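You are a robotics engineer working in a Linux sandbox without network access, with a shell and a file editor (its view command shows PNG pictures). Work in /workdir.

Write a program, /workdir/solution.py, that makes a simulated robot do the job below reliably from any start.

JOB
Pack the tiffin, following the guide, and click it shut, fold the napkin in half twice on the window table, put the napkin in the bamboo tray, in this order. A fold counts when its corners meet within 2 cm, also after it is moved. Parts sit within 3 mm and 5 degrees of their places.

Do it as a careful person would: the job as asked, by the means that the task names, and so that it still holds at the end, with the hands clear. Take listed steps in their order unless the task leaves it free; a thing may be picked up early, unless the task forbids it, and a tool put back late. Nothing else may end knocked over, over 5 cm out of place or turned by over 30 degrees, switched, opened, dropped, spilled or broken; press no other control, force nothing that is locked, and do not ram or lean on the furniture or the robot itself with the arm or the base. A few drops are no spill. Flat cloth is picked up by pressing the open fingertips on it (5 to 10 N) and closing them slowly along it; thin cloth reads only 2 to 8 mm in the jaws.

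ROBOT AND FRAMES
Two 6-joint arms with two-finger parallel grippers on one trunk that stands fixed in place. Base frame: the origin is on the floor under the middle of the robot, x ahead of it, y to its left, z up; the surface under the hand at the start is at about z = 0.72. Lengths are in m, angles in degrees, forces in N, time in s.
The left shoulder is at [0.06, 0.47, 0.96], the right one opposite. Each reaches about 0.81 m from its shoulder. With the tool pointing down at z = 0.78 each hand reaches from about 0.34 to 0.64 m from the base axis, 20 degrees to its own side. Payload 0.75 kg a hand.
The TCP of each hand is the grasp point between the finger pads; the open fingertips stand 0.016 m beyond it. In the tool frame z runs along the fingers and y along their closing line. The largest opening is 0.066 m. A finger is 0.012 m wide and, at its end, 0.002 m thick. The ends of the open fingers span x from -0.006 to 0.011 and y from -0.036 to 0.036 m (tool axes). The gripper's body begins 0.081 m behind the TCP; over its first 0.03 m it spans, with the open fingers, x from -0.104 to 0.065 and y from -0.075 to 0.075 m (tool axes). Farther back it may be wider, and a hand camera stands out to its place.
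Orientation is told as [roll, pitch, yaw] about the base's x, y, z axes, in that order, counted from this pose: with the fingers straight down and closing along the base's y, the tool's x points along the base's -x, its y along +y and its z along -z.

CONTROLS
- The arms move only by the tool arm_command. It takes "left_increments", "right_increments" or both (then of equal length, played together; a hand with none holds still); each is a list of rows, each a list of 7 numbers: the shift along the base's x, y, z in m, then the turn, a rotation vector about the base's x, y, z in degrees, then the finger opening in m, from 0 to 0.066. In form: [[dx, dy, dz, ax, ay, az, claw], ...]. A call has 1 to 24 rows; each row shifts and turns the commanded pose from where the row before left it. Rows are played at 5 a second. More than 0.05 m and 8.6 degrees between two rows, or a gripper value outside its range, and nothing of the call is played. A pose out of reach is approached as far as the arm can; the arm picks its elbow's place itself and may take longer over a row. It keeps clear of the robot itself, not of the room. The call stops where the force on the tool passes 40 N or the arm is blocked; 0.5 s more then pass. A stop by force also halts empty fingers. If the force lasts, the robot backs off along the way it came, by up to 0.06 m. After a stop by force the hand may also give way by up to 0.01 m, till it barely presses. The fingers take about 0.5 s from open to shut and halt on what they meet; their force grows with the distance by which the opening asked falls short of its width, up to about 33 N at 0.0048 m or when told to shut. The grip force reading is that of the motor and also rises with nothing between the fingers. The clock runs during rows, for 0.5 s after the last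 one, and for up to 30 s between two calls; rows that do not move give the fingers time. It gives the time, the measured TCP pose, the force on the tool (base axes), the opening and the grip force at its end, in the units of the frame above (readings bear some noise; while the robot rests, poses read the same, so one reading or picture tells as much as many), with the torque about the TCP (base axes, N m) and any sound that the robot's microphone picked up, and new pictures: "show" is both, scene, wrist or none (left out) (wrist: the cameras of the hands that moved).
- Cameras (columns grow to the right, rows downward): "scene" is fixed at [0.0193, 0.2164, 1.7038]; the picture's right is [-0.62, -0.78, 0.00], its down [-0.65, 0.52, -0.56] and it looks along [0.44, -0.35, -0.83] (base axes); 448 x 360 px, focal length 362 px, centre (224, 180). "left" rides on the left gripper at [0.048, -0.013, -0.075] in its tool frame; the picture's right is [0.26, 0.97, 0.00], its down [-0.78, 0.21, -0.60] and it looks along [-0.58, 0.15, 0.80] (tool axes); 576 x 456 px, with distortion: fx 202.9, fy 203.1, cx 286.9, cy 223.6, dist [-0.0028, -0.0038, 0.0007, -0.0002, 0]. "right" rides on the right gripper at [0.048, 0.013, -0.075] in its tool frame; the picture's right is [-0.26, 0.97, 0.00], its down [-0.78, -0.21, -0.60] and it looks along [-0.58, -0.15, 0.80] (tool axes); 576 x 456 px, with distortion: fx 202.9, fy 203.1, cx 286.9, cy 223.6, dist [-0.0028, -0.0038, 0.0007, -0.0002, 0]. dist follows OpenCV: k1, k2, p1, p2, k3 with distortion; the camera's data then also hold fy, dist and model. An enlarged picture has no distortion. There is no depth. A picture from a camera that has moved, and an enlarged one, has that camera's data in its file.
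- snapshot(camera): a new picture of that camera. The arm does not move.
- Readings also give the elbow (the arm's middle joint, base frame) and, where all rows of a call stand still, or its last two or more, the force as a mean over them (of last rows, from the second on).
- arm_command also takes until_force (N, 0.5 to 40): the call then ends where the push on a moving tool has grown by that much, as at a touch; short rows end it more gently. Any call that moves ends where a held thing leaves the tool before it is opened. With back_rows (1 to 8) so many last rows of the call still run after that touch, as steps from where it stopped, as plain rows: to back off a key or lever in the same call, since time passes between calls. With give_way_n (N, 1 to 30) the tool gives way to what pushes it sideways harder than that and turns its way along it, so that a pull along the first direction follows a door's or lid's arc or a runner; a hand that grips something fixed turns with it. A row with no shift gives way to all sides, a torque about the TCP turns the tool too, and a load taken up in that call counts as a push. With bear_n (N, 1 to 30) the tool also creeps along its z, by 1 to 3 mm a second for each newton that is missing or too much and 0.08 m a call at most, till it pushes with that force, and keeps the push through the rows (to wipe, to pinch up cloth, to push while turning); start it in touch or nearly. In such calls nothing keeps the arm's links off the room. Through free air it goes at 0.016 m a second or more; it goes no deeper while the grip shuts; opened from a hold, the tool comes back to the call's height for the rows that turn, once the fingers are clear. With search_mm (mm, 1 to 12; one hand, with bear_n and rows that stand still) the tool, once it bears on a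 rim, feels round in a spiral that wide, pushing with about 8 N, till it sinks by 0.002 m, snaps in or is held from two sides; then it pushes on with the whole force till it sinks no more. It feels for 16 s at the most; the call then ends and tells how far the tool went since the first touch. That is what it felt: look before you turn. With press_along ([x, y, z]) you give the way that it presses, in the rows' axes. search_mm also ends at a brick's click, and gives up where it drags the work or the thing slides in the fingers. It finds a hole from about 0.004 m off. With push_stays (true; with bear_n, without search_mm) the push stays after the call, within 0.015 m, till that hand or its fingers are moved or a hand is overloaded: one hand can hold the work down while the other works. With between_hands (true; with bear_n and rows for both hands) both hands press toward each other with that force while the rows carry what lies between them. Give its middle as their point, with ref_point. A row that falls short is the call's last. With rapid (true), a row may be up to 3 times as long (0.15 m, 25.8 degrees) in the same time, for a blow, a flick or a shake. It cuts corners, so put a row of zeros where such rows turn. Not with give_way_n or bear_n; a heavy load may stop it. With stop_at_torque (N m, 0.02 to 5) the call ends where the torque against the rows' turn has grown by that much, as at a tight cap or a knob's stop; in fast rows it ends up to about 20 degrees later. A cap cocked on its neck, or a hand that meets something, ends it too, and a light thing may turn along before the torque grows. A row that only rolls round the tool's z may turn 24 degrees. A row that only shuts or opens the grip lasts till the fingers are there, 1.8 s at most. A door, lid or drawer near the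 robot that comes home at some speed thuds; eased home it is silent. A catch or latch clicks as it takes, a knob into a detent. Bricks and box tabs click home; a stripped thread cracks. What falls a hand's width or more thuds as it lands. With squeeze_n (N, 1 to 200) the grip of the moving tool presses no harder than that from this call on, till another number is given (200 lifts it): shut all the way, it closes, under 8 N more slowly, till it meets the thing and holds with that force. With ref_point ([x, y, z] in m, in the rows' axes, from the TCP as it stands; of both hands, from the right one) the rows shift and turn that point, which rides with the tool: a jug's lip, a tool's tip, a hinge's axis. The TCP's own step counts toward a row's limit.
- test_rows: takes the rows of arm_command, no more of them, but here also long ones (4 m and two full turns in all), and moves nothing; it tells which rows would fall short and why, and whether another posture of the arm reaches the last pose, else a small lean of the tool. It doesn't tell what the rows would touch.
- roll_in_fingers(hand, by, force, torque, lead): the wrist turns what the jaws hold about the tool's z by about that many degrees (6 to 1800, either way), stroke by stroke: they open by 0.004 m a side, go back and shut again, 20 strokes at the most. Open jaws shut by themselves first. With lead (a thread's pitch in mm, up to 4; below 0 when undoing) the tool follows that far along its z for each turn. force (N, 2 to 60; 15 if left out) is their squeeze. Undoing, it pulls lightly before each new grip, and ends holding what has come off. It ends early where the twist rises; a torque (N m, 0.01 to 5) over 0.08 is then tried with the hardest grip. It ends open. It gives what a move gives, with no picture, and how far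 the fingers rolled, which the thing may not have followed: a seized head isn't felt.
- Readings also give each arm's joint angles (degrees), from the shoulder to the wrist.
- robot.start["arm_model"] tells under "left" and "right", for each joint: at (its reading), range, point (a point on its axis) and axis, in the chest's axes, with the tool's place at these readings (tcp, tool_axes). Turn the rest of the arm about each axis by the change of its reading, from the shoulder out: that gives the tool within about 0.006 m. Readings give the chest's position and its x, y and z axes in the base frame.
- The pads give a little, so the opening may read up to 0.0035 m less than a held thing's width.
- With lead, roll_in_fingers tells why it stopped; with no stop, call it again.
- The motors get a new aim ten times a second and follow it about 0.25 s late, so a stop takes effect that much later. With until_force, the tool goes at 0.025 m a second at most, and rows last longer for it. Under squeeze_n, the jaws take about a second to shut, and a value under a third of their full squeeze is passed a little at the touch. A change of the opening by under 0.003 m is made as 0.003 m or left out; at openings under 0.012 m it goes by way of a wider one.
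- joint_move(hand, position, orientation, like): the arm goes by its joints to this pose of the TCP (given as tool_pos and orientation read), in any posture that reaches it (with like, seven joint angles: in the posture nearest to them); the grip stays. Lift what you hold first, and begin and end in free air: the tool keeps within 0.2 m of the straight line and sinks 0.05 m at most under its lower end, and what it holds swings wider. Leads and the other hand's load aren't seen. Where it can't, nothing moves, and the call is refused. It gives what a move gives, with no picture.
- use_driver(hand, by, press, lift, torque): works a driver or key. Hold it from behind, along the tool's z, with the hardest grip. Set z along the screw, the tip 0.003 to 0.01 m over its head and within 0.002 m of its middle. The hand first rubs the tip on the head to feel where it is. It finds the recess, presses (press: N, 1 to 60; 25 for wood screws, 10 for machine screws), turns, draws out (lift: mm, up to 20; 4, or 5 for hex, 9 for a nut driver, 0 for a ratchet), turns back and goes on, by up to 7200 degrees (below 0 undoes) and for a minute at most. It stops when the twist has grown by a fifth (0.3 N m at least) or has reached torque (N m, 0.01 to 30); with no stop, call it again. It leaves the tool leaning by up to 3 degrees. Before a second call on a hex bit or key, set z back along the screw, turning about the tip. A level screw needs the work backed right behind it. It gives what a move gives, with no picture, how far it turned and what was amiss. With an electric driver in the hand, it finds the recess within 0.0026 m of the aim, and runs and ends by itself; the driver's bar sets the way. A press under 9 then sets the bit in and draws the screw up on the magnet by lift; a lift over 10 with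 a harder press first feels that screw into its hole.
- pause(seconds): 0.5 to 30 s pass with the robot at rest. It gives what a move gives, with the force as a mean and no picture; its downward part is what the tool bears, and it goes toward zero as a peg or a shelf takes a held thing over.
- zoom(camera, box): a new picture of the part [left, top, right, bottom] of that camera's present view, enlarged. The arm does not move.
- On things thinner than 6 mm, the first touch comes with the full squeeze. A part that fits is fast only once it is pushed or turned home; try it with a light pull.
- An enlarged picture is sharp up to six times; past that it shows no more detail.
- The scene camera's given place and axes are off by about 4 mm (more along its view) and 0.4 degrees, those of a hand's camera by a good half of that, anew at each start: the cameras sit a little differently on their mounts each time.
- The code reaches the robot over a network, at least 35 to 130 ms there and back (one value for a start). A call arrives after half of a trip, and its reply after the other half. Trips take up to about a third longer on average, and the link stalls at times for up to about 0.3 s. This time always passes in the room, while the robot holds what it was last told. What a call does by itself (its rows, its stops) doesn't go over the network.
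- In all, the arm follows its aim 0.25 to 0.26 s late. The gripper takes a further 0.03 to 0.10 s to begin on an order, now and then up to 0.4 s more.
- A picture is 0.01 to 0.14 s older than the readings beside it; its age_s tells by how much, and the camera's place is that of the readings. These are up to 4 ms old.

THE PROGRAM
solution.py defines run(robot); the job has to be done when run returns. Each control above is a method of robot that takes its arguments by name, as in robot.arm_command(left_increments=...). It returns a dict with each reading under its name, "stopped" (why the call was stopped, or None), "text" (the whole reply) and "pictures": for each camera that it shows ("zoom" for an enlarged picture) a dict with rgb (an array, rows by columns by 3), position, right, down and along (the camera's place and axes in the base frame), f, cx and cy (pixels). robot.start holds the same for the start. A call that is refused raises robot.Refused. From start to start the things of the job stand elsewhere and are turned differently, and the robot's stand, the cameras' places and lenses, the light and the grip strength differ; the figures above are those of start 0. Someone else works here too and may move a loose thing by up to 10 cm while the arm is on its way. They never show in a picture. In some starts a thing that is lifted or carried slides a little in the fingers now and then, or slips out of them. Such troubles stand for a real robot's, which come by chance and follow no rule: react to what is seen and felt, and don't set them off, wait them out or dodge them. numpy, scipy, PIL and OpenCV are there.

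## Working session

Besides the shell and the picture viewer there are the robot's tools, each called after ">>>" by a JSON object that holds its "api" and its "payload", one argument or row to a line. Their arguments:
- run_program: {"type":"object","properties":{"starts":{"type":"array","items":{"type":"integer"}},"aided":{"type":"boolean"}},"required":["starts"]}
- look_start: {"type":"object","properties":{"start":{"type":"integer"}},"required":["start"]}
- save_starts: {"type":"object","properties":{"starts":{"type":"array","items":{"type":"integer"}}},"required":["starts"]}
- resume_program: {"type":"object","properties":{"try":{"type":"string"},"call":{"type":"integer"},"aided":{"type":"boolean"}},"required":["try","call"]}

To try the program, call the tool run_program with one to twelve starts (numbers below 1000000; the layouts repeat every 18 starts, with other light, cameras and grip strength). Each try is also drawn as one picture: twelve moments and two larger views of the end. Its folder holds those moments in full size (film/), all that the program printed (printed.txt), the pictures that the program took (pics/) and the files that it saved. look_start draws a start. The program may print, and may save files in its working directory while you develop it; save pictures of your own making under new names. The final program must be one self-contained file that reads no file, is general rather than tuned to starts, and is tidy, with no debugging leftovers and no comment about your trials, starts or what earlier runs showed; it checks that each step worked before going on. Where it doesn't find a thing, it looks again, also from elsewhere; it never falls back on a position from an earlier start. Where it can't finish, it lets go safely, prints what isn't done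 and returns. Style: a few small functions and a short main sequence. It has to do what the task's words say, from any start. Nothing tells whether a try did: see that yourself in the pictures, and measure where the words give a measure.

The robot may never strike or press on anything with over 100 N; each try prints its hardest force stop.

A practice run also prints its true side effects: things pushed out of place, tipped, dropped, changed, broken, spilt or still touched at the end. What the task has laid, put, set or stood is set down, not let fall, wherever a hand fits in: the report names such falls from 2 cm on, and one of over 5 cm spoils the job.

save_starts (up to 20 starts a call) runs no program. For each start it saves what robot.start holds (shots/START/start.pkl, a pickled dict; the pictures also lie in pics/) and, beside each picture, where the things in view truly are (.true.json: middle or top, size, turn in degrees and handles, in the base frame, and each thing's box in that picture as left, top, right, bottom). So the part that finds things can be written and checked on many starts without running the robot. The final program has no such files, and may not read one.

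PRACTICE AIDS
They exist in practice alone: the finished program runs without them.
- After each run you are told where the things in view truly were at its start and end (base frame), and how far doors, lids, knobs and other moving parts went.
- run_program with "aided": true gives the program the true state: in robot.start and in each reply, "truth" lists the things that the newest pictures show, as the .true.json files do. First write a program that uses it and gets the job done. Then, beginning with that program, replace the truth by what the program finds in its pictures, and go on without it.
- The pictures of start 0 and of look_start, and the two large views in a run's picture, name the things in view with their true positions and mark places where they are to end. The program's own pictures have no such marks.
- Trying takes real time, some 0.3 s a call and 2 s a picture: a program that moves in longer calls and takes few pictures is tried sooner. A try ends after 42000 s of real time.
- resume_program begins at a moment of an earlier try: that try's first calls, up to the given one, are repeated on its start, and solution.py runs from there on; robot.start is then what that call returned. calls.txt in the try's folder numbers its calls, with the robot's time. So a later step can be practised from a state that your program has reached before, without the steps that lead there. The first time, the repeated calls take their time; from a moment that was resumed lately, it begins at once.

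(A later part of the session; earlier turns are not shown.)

View /workdir/v/a.png

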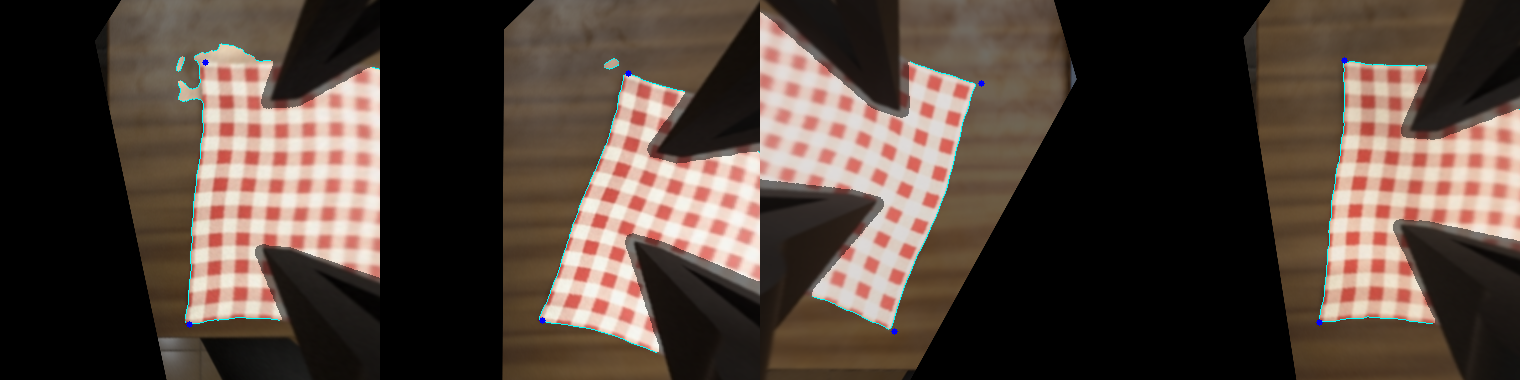

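```bash
cd /workdir && python3 - <<'E'
s=open('src/70_napkin.py').read()
i=s.index('    def corner(self'); j=s.index('    def box(self')
s=s[:i]+'''    def recentre(self, box):
        """A box's middle, moved so that its sides lie on the edges in sight."""
        middle = box.middle
        for axis, half in zip(box.axes, box.sides / 2):
            facing, along = self.outward @ axis[:2], (self.rim - middle[:2]) @ axis[:2]
            shifts = [np.median(along[sign * facing > 0.9]) - sign * half for sign in (1, -1) if (sign * facing > 0.9).sum() > 25]
            middle = middle + axis * np.mean(shifts or [0])
        return middle

'''+s[j:]
i=s.index('    def box(self')
s=s[:i].replace('''NAPKIN = 0.26
PINCH, RIDGE, INSET, SLACK = 0.04, 0.018, 0.03, 0.002
PRESS = dict(bear_n=9, press_along=[0, 0, -1])
''','''NAPKIN, CHECKS = 0.26, 0.028                   # its side, and the period of its pattern
PRESS = dict(bear_n=9, press_along=[0, 0, -1])
Box = namedtuple("Box", "middle sides angle axes")
''')+'''    def box(self):
        """The rectangle round it, turned by 45 degrees at most."""
        middle, sides, degrees = cv2.minAreaRect(np.float32(self.points))
        quarters = round(degrees / 90)
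        angle = np.radians(degrees - 90 * quarters)
        return Box(at(middle, TABLE_Z), np.array(sides[::-1] if quarters % 2 else sides), angle, turn(angle * UP).T[:2])


def stripes(view, point, across, span):
    """How far a point lies past the beginning of a red stripe, judged from the checks within a span of it."""
    a, b = np.meshgrid(np.arange(*span, 0.001), np.arange(-0.03, 0.03, 0.001))
    pixels = view.project(at(point, TABLE_Z + 0.001) + a[..., None] * across + b[..., None] * np.cross(UP, across))
    seen = sample(view.free, pixels) > 0.5
    rgb, phases = sample(view.rgb, pixels)[seen], 2 * np.pi / CHECKS * np.c_[a[seen], b[seen]]
    waves = np.linalg.lstsq(np.c_[np.sin(phases), np.cos(phases), np.ones(len(rgb))], rgb @ [1, -2, 1] / (rgb.sum(1) + 20), rcond=None)[0]
    return np.arctan2(waves[2], waves[0]) * CHECKS / (2 * np.pi)


def survey(arm, guess):
    """The napkin's box from two views of one hand; and the first view."""
    arm.opening = OPEN
    for _ in range(3):
        views, side = [], np.sign(arm.shoulder[1])
        for yaw in (0.0, -side * np.pi / 2):
            spot = arm.shoulder + limited(at(guess - 0.03 * heading(yaw) - arm.shoulder, 0), 0.56)
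            arm.move(*arm.reaching(at(spot, TABLE_Z + 0.22), hand_pose(yaw)))
            views.append(look(arm))
        box = Cloth(views, guess, 0.33).box()
        DEBUG("survey", box)
        if gap(box.middle, guess) < 0.08:
            break
        guess = box.middle
    return box, views[0]


def hover(poses, box):
    """Bring the hands over their poses, and give these as shifted with the napkin's edges seen from there."""
    for height in (0.2, 0.1):
        settle({arm: arm.reaching(pos + rot @ TIP + height * UP, rot) for arm, (pos, rot) in poses.items()}, height / 8)
    shifts = {arm: Cloth([look(arm)], arm.tip, 0.19).recentre(box) - box.middle for arm in poses}
    DEBUG("hover", shifts)
    if np.linalg.norm(list(shifts.values()), axis=1).max() > 0.02:
        raise Mishap("the napkin has moved")
    return {arm: (pos + shifts[arm], rot) for arm, (pos, rot) in poses.items()}


def levelling(arm):
    """The row that turns a hand about its fingertips till both stand equally high."""
    line = arm.rot[:, 1]
    spin = np.cross(line, at(line, 0))
    return [*np.cross(arm.rot @ TIP, spin), *np.degrees(spin), arm.opening]


def press_on(poses):
    """Set the open fingertips on the cloth at these poses, both pressing alike."""
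    creep = {arm: 0.004 * unit(at(pos - arm.shoulder, 0)) for arm, (pos, _) in poses.items()}
    for height in (0.03, 0.014):
        settle({arm: (pos - creep[arm] + height * UP, rot) for arm, (pos, rot) in poses.items()}, height / 8)
    DEBUG("above", poses)
    play({arm: [[*-creep[arm] / 9, 0, 0, 0, arm.opening]] * 9 for arm in poses}, **PRESS)
    play({arm: [levelling(arm)] + [[0] * 6 + [arm.opening]] * 2 for arm in poses}, **PRESS)


def press_astride(poses, red):
    """Press the fingertips on evenly beside a middle line, where a red stripe begins; give the poses that do so."""
    poses, off = dict(poses), list(poses)
    for _ in range(4):
        press_on({arm: poses[arm] for arm in off})
        misses = {arm: stripes(look(arm), arm.tip, red, (-0.042, 0.042)) for arm in off}
        DEBUG("pressed", misses)
        off = [arm for arm in off if abs(misses[arm]) > 0.002]
        poses.update({arm: (poses[arm][0] - misses[arm] * red, poses[arm][1]) for arm in off})
        if not off:
            break
    return poses


def stroke(arms, widths):
    """Move the pressed fingertips through these openings."""
    play({arm: [[0] * 6 + [width] for width in widths] for arm in arms}, **PRESS)
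    for arm in arms:
        arm.opening = widths[-1]


def drawn_in(arm, red, expected):
    """How far the cloth on either side of the fingers is from having been drawn in by so much."""
    view = look(arm)
    return np.array([wrap(stripes(view, arm.tip, red, sorted([0.012 * side, 0.068 * side])) - side * expected, CHECKS) for side in (-1, 1)])


def pinch_layer(poses, red):
    """Pinch up a single layer on a middle line, with both halves drawn in alike."""
    for last in (False, False, True):
        poses = press_astride(poses, red)
        stroke(poses, [*np.linspace(0.036, 0.012, 7), 0, 0, 0])
        for _ in range(3):
            if halted := [arm for arm in poses if arm.width > 0.004]:
                stroke(halted, (0.026, 0.026, 0, 0, 0))
        misses = [drawn_in(arm, red, 0.015) for arm in poses]
        DEBUG("shut", poses, misses)
        if (last or np.abs(misses).max() < 0.006) and min(arm.width for arm in poses) > 0.0005:
            return
        stroke(poses, [*np.linspace(0.012, 0.04, 8), 0.04])
    raise Mishap("the napkin is not in the fingers")


def pinch_layers(arm, ridge, rise):
    """With the fingertips pressed on, push all layers up into a ridge, ease off the table and take it by its faces."""
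    level = arm.pos[2]
    stroke([arm], [*np.linspace(arm.opening, ridge, 11)[1:], ridge])
    play({arm: [[0, 0, 0.012, 0, 0, 0, ridge]]})
    for _ in range(16):
        if arm.pos[2] > level + rise - 0.0015:
            break
        play({arm: [[0, 0, 0.003, 0, 0, 0, ridge]]})
    DEBUG("closed", arm.pos[2] - level)
    arm.grip(0.0, 2)


def carry(holds, ahead, places, step=0.02):
    """Take what the hands hold through places, each a point for its middle, a turn and a backward lean.

    holds gives each hand's fingertips and orientation for the middle at the origin and no turn. A hand
    leans only about the held crease, which lies across the bearing `ahead`. Gives the last poses.
    """
    ways = {arm: [] for arm in holds}
    for point, spin, lean in places:
        for arm, (tip, rot) in holds.items():
            tip, toward = point + turn(spin * UP) @ tip, ahead + spin
            rot = leaning(-lean, toward) @ turn(spin * UP) @ rot
            ways[arm].append(arm.reaching(tip, rot, toward + np.pi * (heading(toward) @ (tip - arm.shoulder) < 0)))
    sweep(ways, step)
    return {arm: way[-1] for arm, way in ways.items()}


def drape(holds, ahead, end, toward, run, lean=0.0, length=0.108, loop=0.02):
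    """Lift pinched cloth till it hangs, brush it along toward a bearing, lay it flat up to `end` and let go."""
    start, spin = at(np.mean([arm.tip for arm in holds], 0), TABLE_Z), wrap(toward - ahead)
    begin, high = end - run * heading(toward), (length + 0.035) * UP

    def along(*places):
        return [(end + way * heading(toward) + height * UP, spin, lean) for way, height in places]

    settle(carry(holds, ahead, [(start + 0.03 * UP, 0, 0)]), 0.003)
    DEBUG("lifted", holds)
    carry(holds, ahead, [(start + (begin - start) * k + high, spin * k, lean * k) for k in (0, 0.25, 0.5, 0.75, 1, 1, 1)])
    DEBUG("hang", toward)
    slope = along((0.02 - run, length - 0.003), (-0.1, length - 0.022), (-0.03, 0.028), (0, 0.014))
    settle(carry(holds, ahead, slope, 0.012), 0.004)
    DEBUG("down", toward)
    for arm in holds:
        arm.opening = 0.02
    play({arm: [[0] * 6 + [w] for w in (0.012, 0.02)] for arm in holds})
    carry(holds, ahead, along((loop + 0.015 * lean, 0.035), (loop + 0.005 + 0.07 * lean, 0.1)), 0.01)
    DEBUG("left", toward)


def slide_napkin(arm, middle, shift):
    """Press the open fingertips on the napkin and draw it along the table."""
    arm.opening = OPEN
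    pos, rot = arm.reaching(middle + 0.07 * unit(shift), hand_pose(wrap(bearing(shift), np.pi)))
    arm.move(pos + 0.07 * UP, rot)
    press_on({arm: (pos, rot)})
    for _ in range(4):
        rest = at(pos + shift - arm.pos, 0)
        count = int(np.linalg.norm(rest) / 0.008)
        if count > 1:
            play({arm: [[*rest / count, 0, 0, 0, OPEN]] * count}, bear_n=4, press_along=[0, 0, -1])
        DEBUG("slid", rest)
    settle({arm: (arm.pos + 0.08 * UP, arm.rot)}, 0.01)


def first_fold(left, right, box, red):
    """Pinch both ends of the middle line, let the halves hang together, and draw them toward the robot."""
    poses, left.opening, right.opening = {}, 0.04, 0.04
    for arm, yaw in ((left, box.angle - np.pi / 2), (right, box.angle + np.pi / 2)):
        poses[arm] = arm.reaching(box.middle - heading(yaw) * (box.sides[1] / 2 - 0.03), hand_pose(yaw, 0.21, yaw), yaw)
    pinch_layer(hover(poses, box), red * box.axes[0])
    half = at(left.tip - right.tip, 0) * 0.495
    drape({left: (half, poses[left][1]), right: (-half, poses[right][1])}, bearing(half) + np.pi / 2, at((0.34, 0.025), TABLE_Z), np.radians(188), 0.17)


def second_fold(arm, box, red, end):
    """Pinch the doubled napkin in its middle, let its ends hang together, and draw them out toward the tray."""
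    arm.opening, red = 0.062, red * box.axes[1]
    pose = arm.reaching(box.middle + 0.005 * box.axes[0], hand_pose(box.angle), box.angle)
    press_astride(hover({arm: pose}, box), red)
    pinch_layers(arm, 0.018, 0.006)
    DEBUG("shut", [arm], [drawn_in(arm, red, 0.03)])
    drape({arm: (np.zeros(3), pose[1])}, box.angle - np.pi / 2, end, -np.pi / 2, 0.15, TRAIL, loop=0.025)


def put_napkin(arm, box, tray):
    """Pinch the folded napkin at its crease and draw it over the rim into the tray."""
    arm.opening, inward = 0.062, turn(wrap(tray.yaw, np.pi / 2) * UP)[:, 1]
    pose = arm.reaching(box.middle - (box.sides[1] / 2 - 0.024) * box.axes[1], hand_pose(box.angle), box.angle)
    press_on(hover({arm: pose}, box))
    pinch_layers(arm, 0.02, 0.004)
    DEBUG("shut", [arm], [])
    way = [(at(arm.tip, TABLE_Z + 0.025), 0, 0)]
    way += [(at(tray.pos + along * inward, z), wrap(tray.yaw - box.angle, np.pi / 2), 0)
            for along, z in ((0.115, 0.775), (0.075, 0.77), (-0.031, 0.763), (-0.031, 0.745))]
    settle(carry({arm: (np.zeros(3), pose[1])}, box.angle - np.pi / 2, way, 0.01), 0.003)
    DEBUG("down", -np.pi / 2)
    play({arm: [[0] * 6 + [width] for width in (*[0] * 6, *np.linspace(0.01, 0.062, 6))]}, **dict(PRESS, bear_n=5))
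    arm.opening = 0.062
    settle({arm: (arm.pos + 0.1 * UP, arm.rot)}, 0.01)
    DEBUG("left", -np.pi / 2)
'''
open('src/70_napkin.py','w').write(s)
E
cat > t_naph.py <<'E'
def napkin_hooks(d):
    L,R=d.L,d.R; d.n=0; m=lambda v:str((np.array(v)*1e3).round().astype(int).tolist()).replace(' ',''); d.stage=1; p=lambda *a:print(*a,end=' ')
    def pic(tag,q=P(.39,-.05,.76),h=.2):
        r=d.scene(q,h); cv2.imwrite('z_%02d_%s.png'%(d.n,tag),r['pictures']['zoom']['rgb'][...,::-1]); d.n+=1
    def dbg(tag,*a):
        if DRY or tag in('above',): return
        if tag=='survey': return p('box',m(a[0].middle[:2]),m(a[0].sides),round(np.degrees(a[0].angle)))
        if tag=='slid': return p('rest',m(a[0][:2]))
        if tag=='hover': return p('hov',m([v[:2] for v in a[0].values()]))
        if tag=='closed': return p('up%.0f'%(a[0]*1e3))
        if tag=='pressed': return p(''.join('%s%+.0f'%(A.side[0],v*1e3) for A,v in a[0].items()))
        if tag=='shut': return p('shut',m(a[1]),'w',*['%.1f'%(A.width*1e3) for A in a[0]])
        if tag=='lifted':
            for A in a[0]: d.look(A,tag)
            return p('w',*['%.1f'%(A.width*1e3) for A in a[0]])
        pic(tag,at(R.tip,.75) if d.stage>1 else P(.39,0,.75),.16)
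        c=corners(d); B=np.array([heading(a[0]),heading(a[0]+np.pi/2),UP]); k=[2] if tag=='hang' else [0,1]
        if d.stage==1: p(tag,m([(B@(c[1]-c[2]))[k],(B@(c[0]-c[3]))[k]]))
        else: p(tag,m((np.array([[-.5,.5,.5,-.5],[-.5,-.5,.5,.5],[.5,-.5,.5,-.5]])@c@B.T)[:,k].T))
        if tag=='left': print('MAX%d %d'%(d.stage,round(1e3*max(np.linalg.norm(u-q) for u in c for q in c if d.stage>1 or np.linalg.norm(u-q)<.1))),'t=%.0f'%max(R.reply['t'],L.reply['t'])); d.stage+=1
    globals().update(DEBUG=dbg,nap=lambda *a:None)
    if DRY:
        y=float(os.environ.get('YAW',0)); bx=lambda p,s,a:Box(p,np.array(s),a,turn(a*UP).T[:2]); d.boxes=[bx(P(*eval(os.environ.get('AT','.4,.07')),.72),(.26,.26),y),bx(P(.40,.035,.72),(.13,.26),.15),bx(P(.37,.025,.72),(.13,.13),0.)]
        class Fake:
            def __init__(s,*a): pass
            def box(s): return d.boxes[0]
            def recentre(s,b): d.boxes=[k for k in d.boxes if k is not b]; return b.middle
        globals().update(Cloth=Fake,stripes=lambda *a:0,drawn_in=lambda *a:np.zeros(2))
def park(A): A.move(*A.reaching(P(.33,np.sign(A.shoulder[1])*.3,.95),hand_pose(np.sign(A.shoulder[1])*.5)))
def napkin_steps(d,steps):
    L,R=d.L,d.R; edge=d.board[0]-.22; napkin_hooks(d); d.stage=steps[0]; tray=d.thing(d.true('bamboo tray')[0]); reds=(1,-1)
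    if 1 in steps:
        box,view=survey(L,P(edge+.2,.1,TABLE_Z)); print('ph',[round(1e3*stripes(view,box.middle,a,(-.1,.1))) for a in box.axes],end=' ')
        for _ in range(3):
            if gap(box.middle-.1*box.axes[1],R.shoulder)<.62 and box.middle[0]>.33: break
            mid=P(max(.39,edge+.16),.08,TABLE_Z); slide_napkin(L,box.middle,mid-box.middle); box,_=survey(L,mid)
        first_fold(L,R,box,reds[0]); park(L)
    if 2 in steps:
        box,_=survey(R,P(.4,.03,TABLE_Z)); second_fold(R,box,reds[1],P(np.clip(tray.pos[0],.345,.39),-.035,TABLE_Z))
    if 3 in steps:
        box,_=survey(R,P(.37,.02,TABLE_Z)); put_napkin(R,box,tray)
        if not DRY: print('in tray',((corners(d).mean(0)-d.true('bamboo tray')[0]['centre'])*1e3).round())
E
cat > t16.py <<'E'
def run(robot):
    d=Dev(robot); L,R=d.L,d.R; hook(d); c=d.true('napkin')[0]['centre']
    globals().update(TRAIL=.7 if c[1]<.13 else 0.); print('TRAIL',TRAIL)
    try:
        L.move(P(.3,.3,.95)); d.calib(); b=d.board.copy(); calibL(d); print('board shift',((d.board-b)*1e3).round()); napkin_steps(d,(1,2,3))
    except Trouble as e: print('TROUBLE',e)
    finally: d.save()
E
cat t_common.py t_naph.py t16.py > t.py; ./build.sh t.py; for a in ".4,.07" ".45,.1" ".355,.08"; do for y in -.3 .3; do AT=$a YAW=$y DRY=1 python3 dry.py 0 2>&1 | tail -2 | tr '\n' ' '; echo; done; done; DRY=1 python3 dry.py 15 2>&1 | tail -2
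```

```text
board shift [2. 2. 8.] ph [0, 0] dry ok 172.60000000000002 71 
board shift [2. 2. 8.] ph [0, 0] dry ok 173.20000000000002 71 
board shift [2. 2. 8.] ph [0, 0] dry ok 173.40000000000003 71 
ph [0, 0] TROUBLE the right arm cannot reach [0.477 0.002 0.766] dry ok 121.8 50 
board shift [2. 2. 8.] ph [0, 0] dry ok 173.60000000000002 71 
board shift [2. 2. 8.] ph [0, 0] dry ok 174.00000000000003 71 
board shift [ 0. -2. -5.]
ph [0, 0] dry ok 164.60000000000005 71
```

```bash
cd /workdir && python3 - <<'E'
s=open('src/70_napkin.py').read()
old=s[s.index('def first_fold'):s.index('    pinch_layer(hover(')]
new='''def line_ends(left, right, box):
    """The hands' poses at both ends of the middle line that runs across the table; None if these are out of easy reach."""
    poses = {}
    for arm, yaw in ((left, box.angle - np.pi / 2), (right, box.angle + np.pi / 2)):
        poses[arm] = pos, rot = arm.reaching(box.middle - heading(yaw) * (box.sides[1] / 2 - 0.03), hand_pose(yaw, 0.21, yaw), yaw)
        if pos[0] < 0.29 or rot[2, 2] > -0.85 or any(arm.posture(pos + rise * UP, rot, 0.08) is None for rise in (0, 0.1)):
            return None
    return poses


def first_fold(left, right, box, red):
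    """Pinch both ends of the middle line, let the halves hang together, and draw them toward the robot."""
    poses, left.opening, right.opening = line_ends(left, right, box), 0.04, 0.04
'''
s=s.replace(old,new); open('src/70_napkin.py','w').write(s)
s=open('t_naph.py').read()
s=s.replace("if gap(box.middle-.1*box.axes[1],R.shoulder)<.62 and box.middle[0]>.33: break","if line_ends(L,R,box): break")
open('t_naph.py','w').write(s)
E
cat t_common.py t_naph.py t16.py > t.py; ./build.sh t.py; cat > a.py <<'E'
from off import *
import json
d=load('runs/054_start0/state.pkl',0)
for n in range(18):
    o=[o for o in json.load(open(f'shots/{n}/pics/000_scene.true.json'))['things'] if o['name']=='napkin'][0]
    c=np.array(o['own_corners']); a=wrap(bearing(c[1]-c[0]+c[2]-c[3]),np.pi/2)
    P_=line_ends(d.L,d.R,Box(at(c.mean(0),.72),np.array([.26,.26]),a,turn(a*UP).T[:2]))
    print(n,round(np.degrees(a)),P_ and [round(np.degrees(np.arccos(-r[2,2]))) for _,r in P_.values()],end=' | ')
E
python3 a.py
```

```text
0 -18 [12, 12] | 1 -9 None | 2 17 None | 3 -5 [12, 12] | 4 5 [12, 12] | 5 -7 [12, 12] | 6 -10 [12, 12] | 7 -14 [12, 12] | 8 1 [12, 12] | 9 -15 [12, 21] | 10 3 [12, 23] | 11 -4 [12, 17] | 12 -2 [12, 17] | 13 2 None | 14 11 None | 15 -3 None | 16 -7 [12, 12] | 17 -3 [12, 12] | 
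```

>>> {"api": "run_program", "payload": {
  "starts": [17,14,4,12,3,2],
  "aided": true
}}

```text
start 17: the program ran to its end; ended at 259 s after 176 calls; force stops 0; side effects: none; picture: runs/059_start17/film.png
truly, at the start (base frame, m): yellow rice tin middle [0.53, -0.465, 0.752], turned -90.0 degrees; roti roll middle [0.294, -0.465, 0.739], turned 0.0 degrees; roti roll middle [0.354, -0.465, 0.739], turned 0.0 degrees; roti roll middle [0.414, -0.465, 0.739], turned 0.0 degrees; laddoo sweet middle [0.501, -0.255, 0.747], turned -90.0 degrees; laddoo sweet middle [0.497, -0.363, 0.747], turned 170.0 degrees; laddoo sweet middle [0.578, -0.21, 0.747], turned 98.0 degrees; laddoo sweet middle [0.572, -0.277, 0.747], turned 101.0 degrees; red tiffin tin middle [0.335, -0.602, 0.752], turned -90.0 degrees; green tiffin tin middle [0.42, -0.728, 0.755], turned -90.0 degrees; tiffin lid middle [0.52, -0.615, 0.744], turned -90.0 degrees; napkin middle [0.355, 0.082, 0.72], its own corners [[0.226, 0.223, 0.721], [0.214, -0.037, 0.721], [0.477, -0.052, 0.721], [0.488, 0.207, 0.722]], 100% lying open; tray top [0.367, -0.292, 0.733], turned -90.0 degrees; blue board middle [0.435, -0.49, 0.724], turned -90.0 degrees; bamboo tray middle [0.367, -0.292, 0.739], turned -90.0 degrees; tiffin guide middle [0.738, -0.357, 0.853], turned -94.0 degrees
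truly, at the end (base frame, m): yellow rice tin middle [0.53, -0.465, 0.752], turned -90.0 degrees; roti roll middle [0.294, -0.465, 0.739], turned 0.0 degrees; roti roll middle [0.354, -0.465, 0.739], turned 0.0 degrees; roti roll middle [0.414, -0.465, 0.739], turned 0.0 degrees; laddoo sweet middle [0.501, -0.255, 0.747], turned -90.0 degrees; laddoo sweet middle [0.497, -0.363, 0.747], turned 170.0 degrees; laddoo sweet middle [0.578, -0.21, 0.747], turned 98.0 degrees; laddoo sweet middle [0.572, -0.277, 0.747], turned 101.0 degrees; red tiffin tin middle [0.335, -0.602, 0.752], turned -90.0 degrees; green tiffin tin middle [0.42, -0.728, 0.755], turned -90.0 degrees; tiffin lid middle [0.52, -0.615, 0.744], turned -90.0 degrees; napkin middle [0.378, -0.272, 0.738], its own corners [[0.439, -0.202, 0.735], [0.44, -0.204, 0.734], [0.451, -0.225, 0.734], [0.439, -0.225, 0.739]], 27% lying open; tray top [0.367, -0.292, 0.733], turned -90.0 degrees; bamboo tray middle [0.367, -0.292, 0.739], turned -90.0 degrees; blue board middle [0.435, -0.49, 0.724], turned -90.0 degrees; tiffin guide middle [0.738, -0.357, 0.853], turned -94.0 degrees
TRAIL 0.7
calib 265 0.22
calibL 430 0.1
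board shift [ 1. -6.  1.]
box [352,82] [288,266] -3 ph [-10, 14] hov [[12,-3],[8,3]] l+5r+5 l-1r+1 shut [[-3,1],[-1,1]] w 1.5 2.2 w 1.5 2.2 hang [[0],[-6]] down [[3,1],[-4,0]] left [[3,1],[-4,0]] MAX1 4 t=121
box [395,29] [153,265] 9 hov [[-12,-2]] r-3 r-3 r-7 r-11 up5 shut [[-10,14]] w 2.2 w 2.2 hang [[-5,19,1]] down [[16,30,15],[2,2,3]] left [[16,30,15],[2,2,2]] MAX2 46 t=207
box [360,6] [136,135] -6 hov [[1,-4]] up5 shut [] w 2.5 down [[1,22,-3],[7,6,6]] left [[1,22,-1],[7,6,6]] MAX3 26 t=259
in tray [75. 78. -4.]

start 14: the program ran to its end; ended at 292 s after 205 calls; force stops 0; side effects: none; picture: runs/059_start14/film.png
truly, at the start (base frame, m): yellow rice tin middle [0.58, -0.415, 0.752], turned -90.0 degrees; roti roll middle [0.344, -0.415, 0.739], turned 0.0 degrees; roti roll middle [0.401, -0.389, 0.739], turned -39.0 degrees; roti roll middle [0.464, -0.415, 0.739], turned 0.0 degrees; laddoo sweet middle [0.551, -0.205, 0.747], turned -90.0 degrees; laddoo sweet middle [0.551, -0.28, 0.747], turned -90.0 degrees; laddoo sweet middle [0.622, -0.187, 0.747], turned -172.0 degrees; laddoo sweet middle [0.607, -0.252, 0.747], turned 122.0 degrees; red tiffin tin middle [0.385, -0.552, 0.752], turned -90.0 degrees; green tiffin tin middle [0.47, -0.678, 0.755], turned -90.0 degrees; tiffin lid middle [0.57, -0.565, 0.744], turned -90.0 degrees; napkin middle [0.516, 0.141, 0.72], its own corners [[0.357, 0.246, 0.721], [0.407, -0.009, 0.721], [0.666, 0.039, 0.721], [0.615, 0.294, 0.722]], 100% lying open; tray top [0.417, -0.242, 0.733], turned -90.0 degrees; blue board middle [0.485, -0.44, 0.724], turned -90.0 degrees; bamboo tray middle [0.417, -0.242, 0.739], turned -90.0 degrees
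truly, at the end (base frame, m): yellow rice tin middle [0.58, -0.415, 0.752], turned -90.0 degrees; roti roll middle [0.344, -0.415, 0.739], turned 0.0 degrees; roti roll middle [0.401, -0.389, 0.739], turned -39.0 degrees; roti roll middle [0.464, -0.415, 0.739], turned 0.0 degrees; laddoo sweet middle [0.551, -0.205, 0.747], turned -90.0 degrees; laddoo sweet middle [0.551, -0.28, 0.747], turned -90.0 degrees; laddoo sweet middle [0.622, -0.187, 0.747], turned -172.0 degrees; laddoo sweet middle [0.607, -0.252, 0.747], turned 122.0 degrees; red tiffin tin middle [0.385, -0.552, 0.752], turned -90.0 degrees; green tiffin tin middle [0.47, -0.678, 0.755], turned -90.0 degrees; tiffin lid middle [0.57, -0.565, 0.744], turned -90.0 degrees; napkin middle [0.42, -0.229, 0.738], its own corners [[0.456, -0.164, 0.738], [0.499, -0.168, 0.734], [0.505, -0.176, 0.734], [0.451, -0.166, 0.738]], 30% lying open; tray top [0.417, -0.242, 0.733], turned -90.0 degrees; bamboo tray middle [0.417, -0.242, 0.739], turned -90.0 degrees; blue board middle [0.485, -0.44, 0.724], turned -90.0 degrees; tiffin guide middle [0.8, -0.497, 0.853], turned -82.0 degrees
TRAIL 0.0
calib 275 0.26
calibL 511 0.2
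board shift [-1. -1. 11.]
box [520,137] [282,279] 11 ph [0, 7] rest [-91,-57] rest [-14,-5] rest [-14,-5] rest [-14,-5] box [429,93] [271,267] 9 hov [[3,-4],[-1,7]] l+3r+1 l+2 l+1 shut [[-1,3],[0,-1]] w 1.6 2.4 w 1.6 1.6 hang [[-4],[-6]] down [[3,2],[-3,1]] left [[3,1],[-3,1]] MAX1 3 t=159
box [395,34] [150,273] 7 hov [[-15,-2]] r-5 r-13 r-12 r-9 up6 shut [[-8,8]] w 3.6 w 3.2 hang [[8,2,-5]] down [[19,6,1],[39,-2,3]] left [[19,6,1],[40,-2,4]] MAX2 49 t=246
box [400,8] [182,153] -13 hov [[-11,0]] up4 shut [] w 3.2 down [[2,8,1],[45,3,4]] left [[7,5,3],[49,0,6]] MAX3 55 t=292
in tray [61. 73. -3.]

start 4: the program ran to its end; ended at 222 s after 139 calls; force stops 0; side effects: none; picture: runs/059_start4/film.png
truly, at the start (base frame, m): yellow rice tin middle [0.528, -0.429, 0.752], turned -90.0 degrees; roti roll middle [0.309, -0.409, 0.739], turned 97.0 degrees; roti roll middle [0.431, -0.532, 0.739], turned -172.0 degrees; roti roll middle [0.412, -0.43, 0.739], turned 0.0 degrees; laddoo sweet middle [0.498, -0.219, 0.747], turned -90.0 degrees; laddoo sweet middle [0.498, -0.294, 0.747], turned -90.0 degrees; laddoo sweet middle [0.593, -0.217, 0.747], turned 163.0 degrees; laddoo sweet middle [0.593, -0.297, 0.747], turned -177.0 degrees; red tiffin tin middle [0.333, -0.567, 0.752], turned -90.0 degrees; green tiffin tin middle [0.419, -0.693, 0.755], turned -90.0 degrees; tiffin lid middle [0.518, -0.579, 0.744], turned -90.0 degrees; napkin middle [0.361, 0.124, 0.72], its own corners [[0.215, 0.247, 0.721], [0.236, -0.013, 0.721], [0.498, 0.005, 0.721], [0.477, 0.264, 0.722]], 100% lying open; window table top [0.605, -0.45, 0.72], turned -90.0 degrees; tray top [0.364, -0.257, 0.733], turned -90.0 degrees; bamboo tray middle [0.364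, -0.257, 0.739], turned -90.0 degrees; blue board middle [0.433, -0.455, 0.724], turned -90.0 degrees
truly, at the end (base frame, m): yellow rice tin middle [0.528, -0.429, 0.752], turned -90.0 degrees; roti roll middle [0.309, -0.409, 0.739], turned 97.0 degrees; roti roll middle [0.431, -0.532, 0.739], turned -172.0 degrees; roti roll middle [0.412, -0.43, 0.739], turned 0.0 degrees; laddoo sweet middle [0.498, -0.219, 0.747], turned -90.0 degrees; laddoo sweet middle [0.498, -0.294, 0.747], turned -90.0 degrees; laddoo sweet middle [0.593, -0.217, 0.747], turned 163.0 degrees; laddoo sweet middle [0.593, -0.297, 0.747], turned -177.0 degrees; red tiffin tin middle [0.333, -0.567, 0.752], turned -90.0 degrees; green tiffin tin middle [0.419, -0.693, 0.755], turned -90.0 degrees; tiffin lid middle [0.518, -0.579, 0.744], turned -90.0 degrees; napkin middle [0.372, -0.238, 0.738], its own corners [[0.438, -0.166, 0.734], [0.437, -0.191, 0.734], [0.442, -0.199, 0.734], [0.442, -0.183, 0.739]], 27% lying open; window table top [0.605, -0.45, 0.72], turned -90.0 degrees; tray top [0.364, -0.257, 0.733], turned -90.0 degrees; bamboo tray middle [0.364, -0.257, 0.739], turned -90.0 degrees; blue board middle [0.433, -0.455, 0.724], turned -90.0 degrees
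TRAIL 0.7
calib 283 0.29
calibL 521 0.14
board shift [ 1. -1.  9.]
box [353,123] [288,266] 4 ph [-11, 13] hov [[7,-4],[9,7]] l-1r+1 shut [[-2,2],[-1,1]] w 2.2 2.6 w 2.2 1.9 hang [[0],[-5]] down [[9,3],[-4,2]] left [[9,3],[-4,2]] MAX1 10 t=112
box [390,32] [138,271] 8 hov [[-3,1]] r-2 up6 shut [[5,-7]] w 2.2 w 2.2 hang [[15,12,-13]] down [[24,12,-9],[-3,0,-3]] left [[25,11,-8],[-3,1,-4]] MAX2 36 t=169
box [374,13] [144,154] -3 hov [[-12,1]] up3 shut [] w 2.6 down [[25,14,-7],[1,5,1]] left [[21,13,-4],[-1,5,1]] MAX3 33 t=222
in tray [76. 72. -4.]

start 12: the program ran to its end; ended at 169 s after 108 calls; force stops 0; side effects: tf napkin is still touched; picture: runs/059_start12/film.png
truly, at the start (base frame, m): yellow rice tin middle [0.53, -0.465, 0.752], turned -90.0 degrees; roti roll middle [0.294, -0.465, 0.739], turned 0.0 degrees; roti roll middle [0.354, -0.465, 0.739], turned 0.0 degrees; roti roll middle [0.414, -0.465, 0.739], turned 0.0 degrees; laddoo sweet middle [0.501, -0.255, 0.747], turned -90.0 degrees; laddoo sweet middle [0.501, -0.33, 0.747], turned -90.0 degrees; laddoo sweet middle [0.558, -0.212, 0.747], turned 65.0 degrees; laddoo sweet middle [0.587, -0.304, 0.747], turned -101.0 degrees; red tiffin tin middle [0.335, -0.602, 0.752], turned -90.0 degrees; green tiffin tin middle [0.42, -0.728, 0.755], turned -90.0 degrees; tiffin lid middle [0.52, -0.615, 0.744], turned -90.0 degrees; napkin middle [0.392, 0.161, 0.72], its own corners [[0.261, 0.299, 0.721], [0.253, 0.039, 0.721], [0.516, 0.028, 0.721], [0.524, 0.287, 0.722]], 100% lying open; tray top [0.367, -0.292, 0.733], turned -90.0 degrees; blue board middle [0.435, -0.49, 0.724], turned -90.0 degrees; bamboo tray middle [0.367, -0.292, 0.739], turned -90.0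 degrees; tiffin guide middle [0.761, -0.485, 0.853], turned -86.0 degrees
truly, at the end (base frame, m): yellow rice tin middle [0.53, -0.465, 0.752], turned -90.0 degrees; roti roll middle [0.294, -0.465, 0.739], turned 0.0 degrees; roti roll middle [0.354, -0.465, 0.739], turned 0.0 degrees; roti roll middle [0.414, -0.465, 0.739], turned 0.0 degrees; laddoo sweet middle [0.501, -0.255, 0.747], turned -90.0 degrees; laddoo sweet middle [0.501, -0.33, 0.747], turned -90.0 degrees; laddoo sweet middle [0.558, -0.212, 0.747], turned 65.0 degrees; laddoo sweet middle [0.587, -0.304, 0.747], turned -101.0 degrees; red tiffin tin middle [0.335, -0.602, 0.752], turned -90.0 degrees; green tiffin tin middle [0.42, -0.728, 0.755], turned -90.0 degrees; tiffin lid middle [0.52, -0.615, 0.744], turned -90.0 degrees; napkin middle [0.385, 0.121, 0.723], its own corners [[0.287, 0.278, 0.721], [0.255, 0.019, 0.721], [0.453, -0.034, 0.724], [0.531, 0.213, 0.722]], 90% lying open; tray top [0.367, -0.292, 0.733], turned -90.0 degrees; bamboo tray middle [0.367, -0.292, 0.739], turned -90.0 degrees
TRAIL 0.0
calib 255 0.37
calibL 458 0.15
board shift [3. 0. 8.]
box [404,162] [271,265] -2 ph [-2, 14] hov [[-2,-1],[0,4]] l-3r+4 l-3r+7 l-3r+4 l+3r+4 shut [[-1,-3],[1,9]] w 3.6 3.1 l+0r+2 shut [[-7,-8],[-12,6]] w 0.0 1.9 l-2r+0 shut [[-5,-11],[-10,7]] w 1.0 2.4   !! t=169.3 ['stopped in row 2 (left hand): the held thing left the tool; the commanded pose is now the measured one']
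TROUBLE stopped in row 2 (left hand): the held thing left the tool; the commanded pose is now the measured one

start 3: the program ran to its end; ended at 224 s after 142 calls; force stops 0; side effects: none; picture: runs/059_start3/film.png
truly, at the start (base frame, m): yellow rice tin middle [0.53, -0.465, 0.752], turned -90.0 degrees; roti roll middle [0.294, -0.465, 0.739], turned 0.0 degrees; roti roll middle [0.354, -0.465, 0.739], turned 0.0 degrees; roti roll middle [0.426, -0.442, 0.739], turned 148.0 degrees; laddoo sweet middle [0.501, -0.255, 0.747], turned -90.0 degrees; laddoo sweet middle [0.501, -0.33, 0.747], turned -90.0 degrees; laddoo sweet middle [0.593, -0.206, 0.747], turned 36.0 degrees; laddoo sweet middle [0.569, -0.33, 0.747], turned -90.0 degrees; red tiffin tin middle [0.335, -0.602, 0.752], turned -90.0 degrees; green tiffin tin middle [0.42, -0.728, 0.755], turned -90.0 degrees; tiffin lid middle [0.52, -0.615, 0.744], turned -90.0 degrees; napkin middle [0.433, 0.092, 0.72], its own corners [[0.309, 0.237, 0.721], [0.288, -0.022, 0.721], [0.55, -0.046, 0.721], [0.571, 0.213, 0.722]], 100% lying open; window table top [0.605, -0.45, 0.72], turned -90.0 degrees; tray top [0.367, -0.265, 0.733], turned -88.0 degrees; bamboo tray middle [0.367, -0.265, 0.739], turned -88.0 degrees; blue board middle [0.435, -0.49, 0.724], turned -90.0 degrees
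truly, at the end (base frame, m): yellow rice tin middle [0.53, -0.465, 0.752], turned -90.0 degrees; roti roll middle [0.294, -0.465, 0.739], turned 0.0 degrees; roti roll middle [0.354, -0.465, 0.739], turned 0.0 degrees; roti roll middle [0.426, -0.442, 0.739], turned 148.0 degrees; laddoo sweet middle [0.501, -0.255, 0.747], turned -90.0 degrees; laddoo sweet middle [0.501, -0.33, 0.747], turned -90.0 degrees; laddoo sweet middle [0.593, -0.206, 0.747], turned 35.0 degrees; laddoo sweet middle [0.569, -0.33, 0.747], turned -90.0 degrees; red tiffin tin middle [0.335, -0.602, 0.752], turned -90.0 degrees; green tiffin tin middle [0.42, -0.728, 0.755], turned -90.0 degrees; tiffin lid middle [0.52, -0.615, 0.744], turned -90.0 degrees; napkin middle [0.379, -0.24, 0.738], its own corners [[0.439, -0.172, 0.734], [0.435, -0.185, 0.734], [0.445, -0.189, 0.734], [0.448, -0.186, 0.746]], 27% lying open; window table top [0.605, -0.45, 0.72], turned -90.0 degrees; tray top [0.367, -0.265, 0.733], turned -88.0 degrees; bamboo tray middle [0.367, -0.265, 0.739], turned -88.0 degrees; blue board middle [0.435, -0.49, 0.724], turned -90.0 degrees
TRAIL 0.7
calib 287 0.21
calibL 396 0.09
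board shift [0. 2. 5.]
box [435,92] [272,267] -5 ph [-3, 13] hov [[1,-4],[1,7]] l+0r+2 shut [[-1,3],[-1,1]] w 2.2 3.3 w 1.9 1.9 hang [[1],[-7]] down [[7,1],[-5,1]] left [[7,1],[-4,1]] MAX1 7 t=111
box [386,32] [137,270] 8 hov [[0,1]] r+1 up7 shut [[4,-7]] w 2.2 w 2.2 hang [[11,7,-12]] down [[20,8,-8],[-11,-2,-4]] left [[20,7,-7],[-11,-1,-4]] MAX2 30 t=175
box [376,13] [145,152] -4 hov [[-11,0]] up5 shut [] w 4.1 down [[16,16,-11],[-7,10,-1]] left [[8,9,-5],[-4,10,1]] MAX3 21 t=224
in tray [75. 82. -2.]

start 2: the program ran to its end; ended at 338 s after 250 calls; force stops 0; side effects: none; picture: runs/059_start2/film.png
truly, at the start (base frame, m): yellow rice tin middle [0.575, -0.418, 0.752], turned -91.0 degrees; roti roll middle [0.344, -0.376, 0.739], turned 93.0 degrees; roti roll middle [0.358, -0.438, 0.739], turned -47.0 degrees; roti roll middle [0.461, -0.429, 0.739], turned -76.0 degrees; laddoo sweet middle [0.642, -0.199, 0.747], turned -9.0 degrees; laddoo sweet middle [0.549, -0.282, 0.747], turned -91.0 degrees; laddoo sweet middle [0.647, -0.094, 0.736], turned -139.0 degrees; laddoo sweet middle [0.645, -0.27, 0.747], turned 7.0 degrees; red tiffin tin middle [0.377, -0.55, 0.752], turned -91.0 degrees; green tiffin tin middle [0.458, -0.678, 0.755], turned -91.0 degrees; tiffin lid middle [0.561, -0.568, 0.744], turned -91.0 degrees; napkin middle [0.445, 0.134, 0.72], its own corners [[0.276, 0.224, 0.721], [0.351, -0.025, 0.721], [0.604, 0.047, 0.721], [0.529, 0.296, 0.722]], 100% lying open; tray top [0.417, -0.241, 0.733], turned -91.0 degrees; blue board middle [0.479, -0.441, 0.724], turned -91.0 degrees; bamboo tray middle [0.417, -0.241, 0.739], turned -91.0 degrees
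truly, at the end (base frame, m): yellow rice tin middle [0.575, -0.418, 0.752], turned -91.0 degrees; roti roll middle [0.344, -0.376, 0.739], turned 93.0 degrees; roti roll middle [0.358, -0.438, 0.739], turned -47.0 degrees; roti roll middle [0.461, -0.429, 0.739], turned -76.0 degrees; laddoo sweet middle [0.642, -0.199, 0.747], turned -9.0 degrees; laddoo sweet middle [0.549, -0.282, 0.747], turned -91.0 degrees; laddoo sweet middle [0.647, -0.094, 0.736], turned -139.0 degrees; laddoo sweet middle [0.645, -0.27, 0.747], turned 7.0 degrees; red tiffin tin middle [0.377, -0.55, 0.752], turned -91.0 degrees; green tiffin tin middle [0.458, -0.678, 0.755], turned -91.0 degrees; tiffin lid middle [0.561, -0.568, 0.744], turned -91.0 degrees; napkin middle [0.386, -0.002, 0.726], its own corners [[0.447, 0.08, 0.722], [0.464, 0.036, 0.733], [0.421, 0.075, 0.721], [0.457, 0.028, 0.726]], 28% lying open; window table top [0.655, -0.4, 0.72], turned -90.0 degrees; tray top [0.417, -0.241, 0.733], turned -91.0 degrees; bamboo tray middle [0.417, -0.241, 0.739], turned -91.0 degrees; blue board middle [0.479, -0.441, 0.724], turned -91.0 degrees
TRAIL 0.0
calib 272 0.28
calibL 522 0.12
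board shift [ 2. -1.  7.]
box [457,131] [280,278] 16 ph [5, 8] rest [-31,-52] rest [-5,-6] rest [-5,-6] rest [-5,-6] box [429,86] [274,276] 12 hov [[8,-2],[-7,13]] l+9r+4 l-2r+14 r+8 r+14 shut [[-5,-1],[9,-12]] w 2.5 3.7 l-1r+14 r-5 r+1 shut [[-7,-8],[0,3]] w 3.4 2.2 l-4r-14 l+8r-0 l-4 l-0 shut [[14,-12],[-11,13]] w 2.8 2.2 w 2.2 2.2 hang [[-84],[3]] down [[-26,-63],[11,-47]] left [[-25,-63],[11,-47]] MAX1 68 t=258
box [386,3] [133,315] 4 hov [[0,4]] r+12 r-0 up6 shut [[6,-2]] w 2.2 w 2.2 hang [[-16,10,-43]] down [[-2,6,-46],[-9,-19,-25]] left [[-1,6,-46],[-10,-17,-27]] MAX2 59 t=327
box [400,5] [153,155] -4 hov [[63,-5]] TROUBLE the napkin has moved
```

```bash
cd /workdir
cat > a.py <<'E'
from off import *
import off
ims=[]
for n in (3,4):
    d=load(f'runs/059_start{n}/state.pkl',n)
    print([(i,v.arm.side[0],v.tag,[o['top_z'] for o in v.truth if o['name']=='napkin']) for i,v in enumerate(d.views) if i>12])
    k=[i for i,v in enumerate(d.views) if v.tag=='lifted'][-1]
    for i in (k-1,k,k+2,k+3): ims.append(np.uint8(d.views[i].rgb)[::1,::1][40:400,48:528])
cv2.imwrite('v/a.png',np.vstack([np.hstack(ims[:4]),np.hstack(ims[4:])])[...,::-1])
E
python3 a.py
```

```text
[(13, 'l', '', [0.722]), (14, 'l', '', [0.722]), (15, 'l', '', [0.722]), (16, 'r', '', [0.722]), (17, 'l', '', [0.722]), (18, 'r', '', [0.722]), (19, 'l', '', [0.736]), (20, 'r', '', [0.736]), (21, 'l', 'lifted', [0.761]), (22, 'r', 'lifted', [0.761]), (23, 'r', '', [0.734]), (24, 'r', '', [0.734]), (25, 'r', '', [0.734]), (26, 'r', '', [0.734]), (27, 'r', '', [0.754]), (28, 'r', 'lifted', [0.772]), (29, 'r', '', [0.746]), (30, 'r', '', [0.746]), (31, 'r', '', [0.746])]
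[(13, 'l', '', [0.722]), (14, 'l', '', [0.722]), (15, 'l', '', [0.722]), (16, 'r', '', [0.722]), (17, 'l', '', [0.722]), (18, 'r', '', [0.722]), (19, 'l', '', [0.735]), (20, 'r', '', [0.735]), (21, 'l', 'lifted', [0.759]), (22, 'r', 'lifted', [0.759]), (23, 'r', '', [0.733]), (24, 'r', '', [0.733]), (25, 'r', '', [0.733]), (26, 'r', '', [0.733]), (27, 'r', '', [0.757]), (28, 'r', 'lifted', [0.773]), (29, 'r', '', [0.749]), (30, 'r', '', [0.749]), (31, 'r', '', [0.749])]
```

View /workdir/v/a.png

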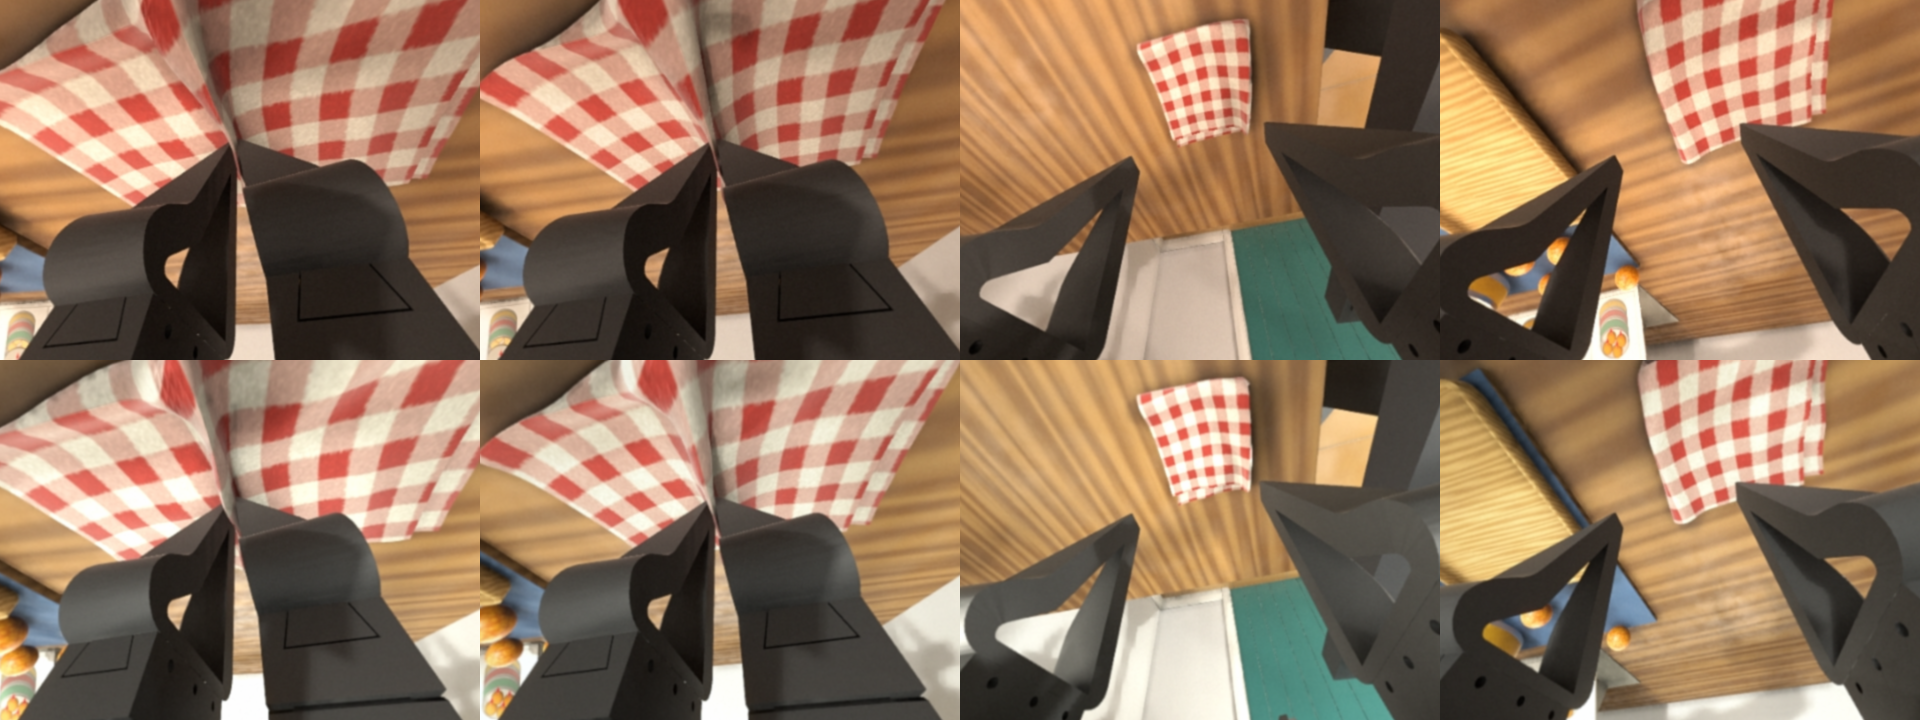

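```bash
cd /workdir && cp runs/059_start3/state.pkl data/s59_3.pkl && cp runs/059_start4/state.pkl data/s59_4.pkl && sed -n '58,112p' runs/059_start3/calls.txt | cut -c1-90 | awk '{printf "%s | ", $0} NR%3==0{print ""}' | cut -c1-260
```

```text
58 105.8 s arm_command | 59 106.5 s arm_command | 60 106.6 s zoom | 
61 108.4 s arm_command | 62 111.0 s arm_command | 63 111.0 s zoom | 
64 115.0 s arm_command | 65 119.4 s arm_command | 66 119.4 s snapshot | 
67 123.0 s arm_command | 68 123.1 s snapshot | 69 126.7 s arm_command | 
70 128.4 s arm_command | 71 128.5 s snapshot | 72 129.9 s arm_command | 
73 130.7 s arm_command | 74 131.4 s arm_command | 75 132.2 s arm_command | 
76 132.9 s arm_command | 77 133.7 s arm_command | 78 134.4 s arm_command | 
79 136.8 s arm_command | 80 137.9 s arm_command | 81 138.0 s snapshot | 
82 146.0 s arm_command | 83 146.9 s arm_command | 84 147.7 s arm_command | 
85 148.4 s arm_command | 86 149.2 s arm_command | 87 149.9 s arm_command | 
88 150.7 s arm_command | 89 151.4 s arm_command | 90 152.2 s arm_command | 
91 153.1 s arm_command | 92 153.9 s arm_command | 93 155.3 s arm_command | 
94 155.4 s snapshot | 95 156.2 s arm_command | 96 156.9 s arm_command | 
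97 157.7 s arm_command | 98 158.5 s arm_command | 99 159.3 s arm_command | 
100 160.0 s arm_command | 101 160.1 s snapshot | 102 163.9 s arm_command | 
103 163.9 s zoom | 104 168.1 s arm_command | 105 168.9 s arm_command | 
106 169.8 s arm_command | 107 170.5 s arm_command | 108 170.6 s zoom | 
109 171.7 s arm_command | 110 174.9 s arm_command | 111 174.9 s zoom | 
112 180.3 s arm_command | 
```

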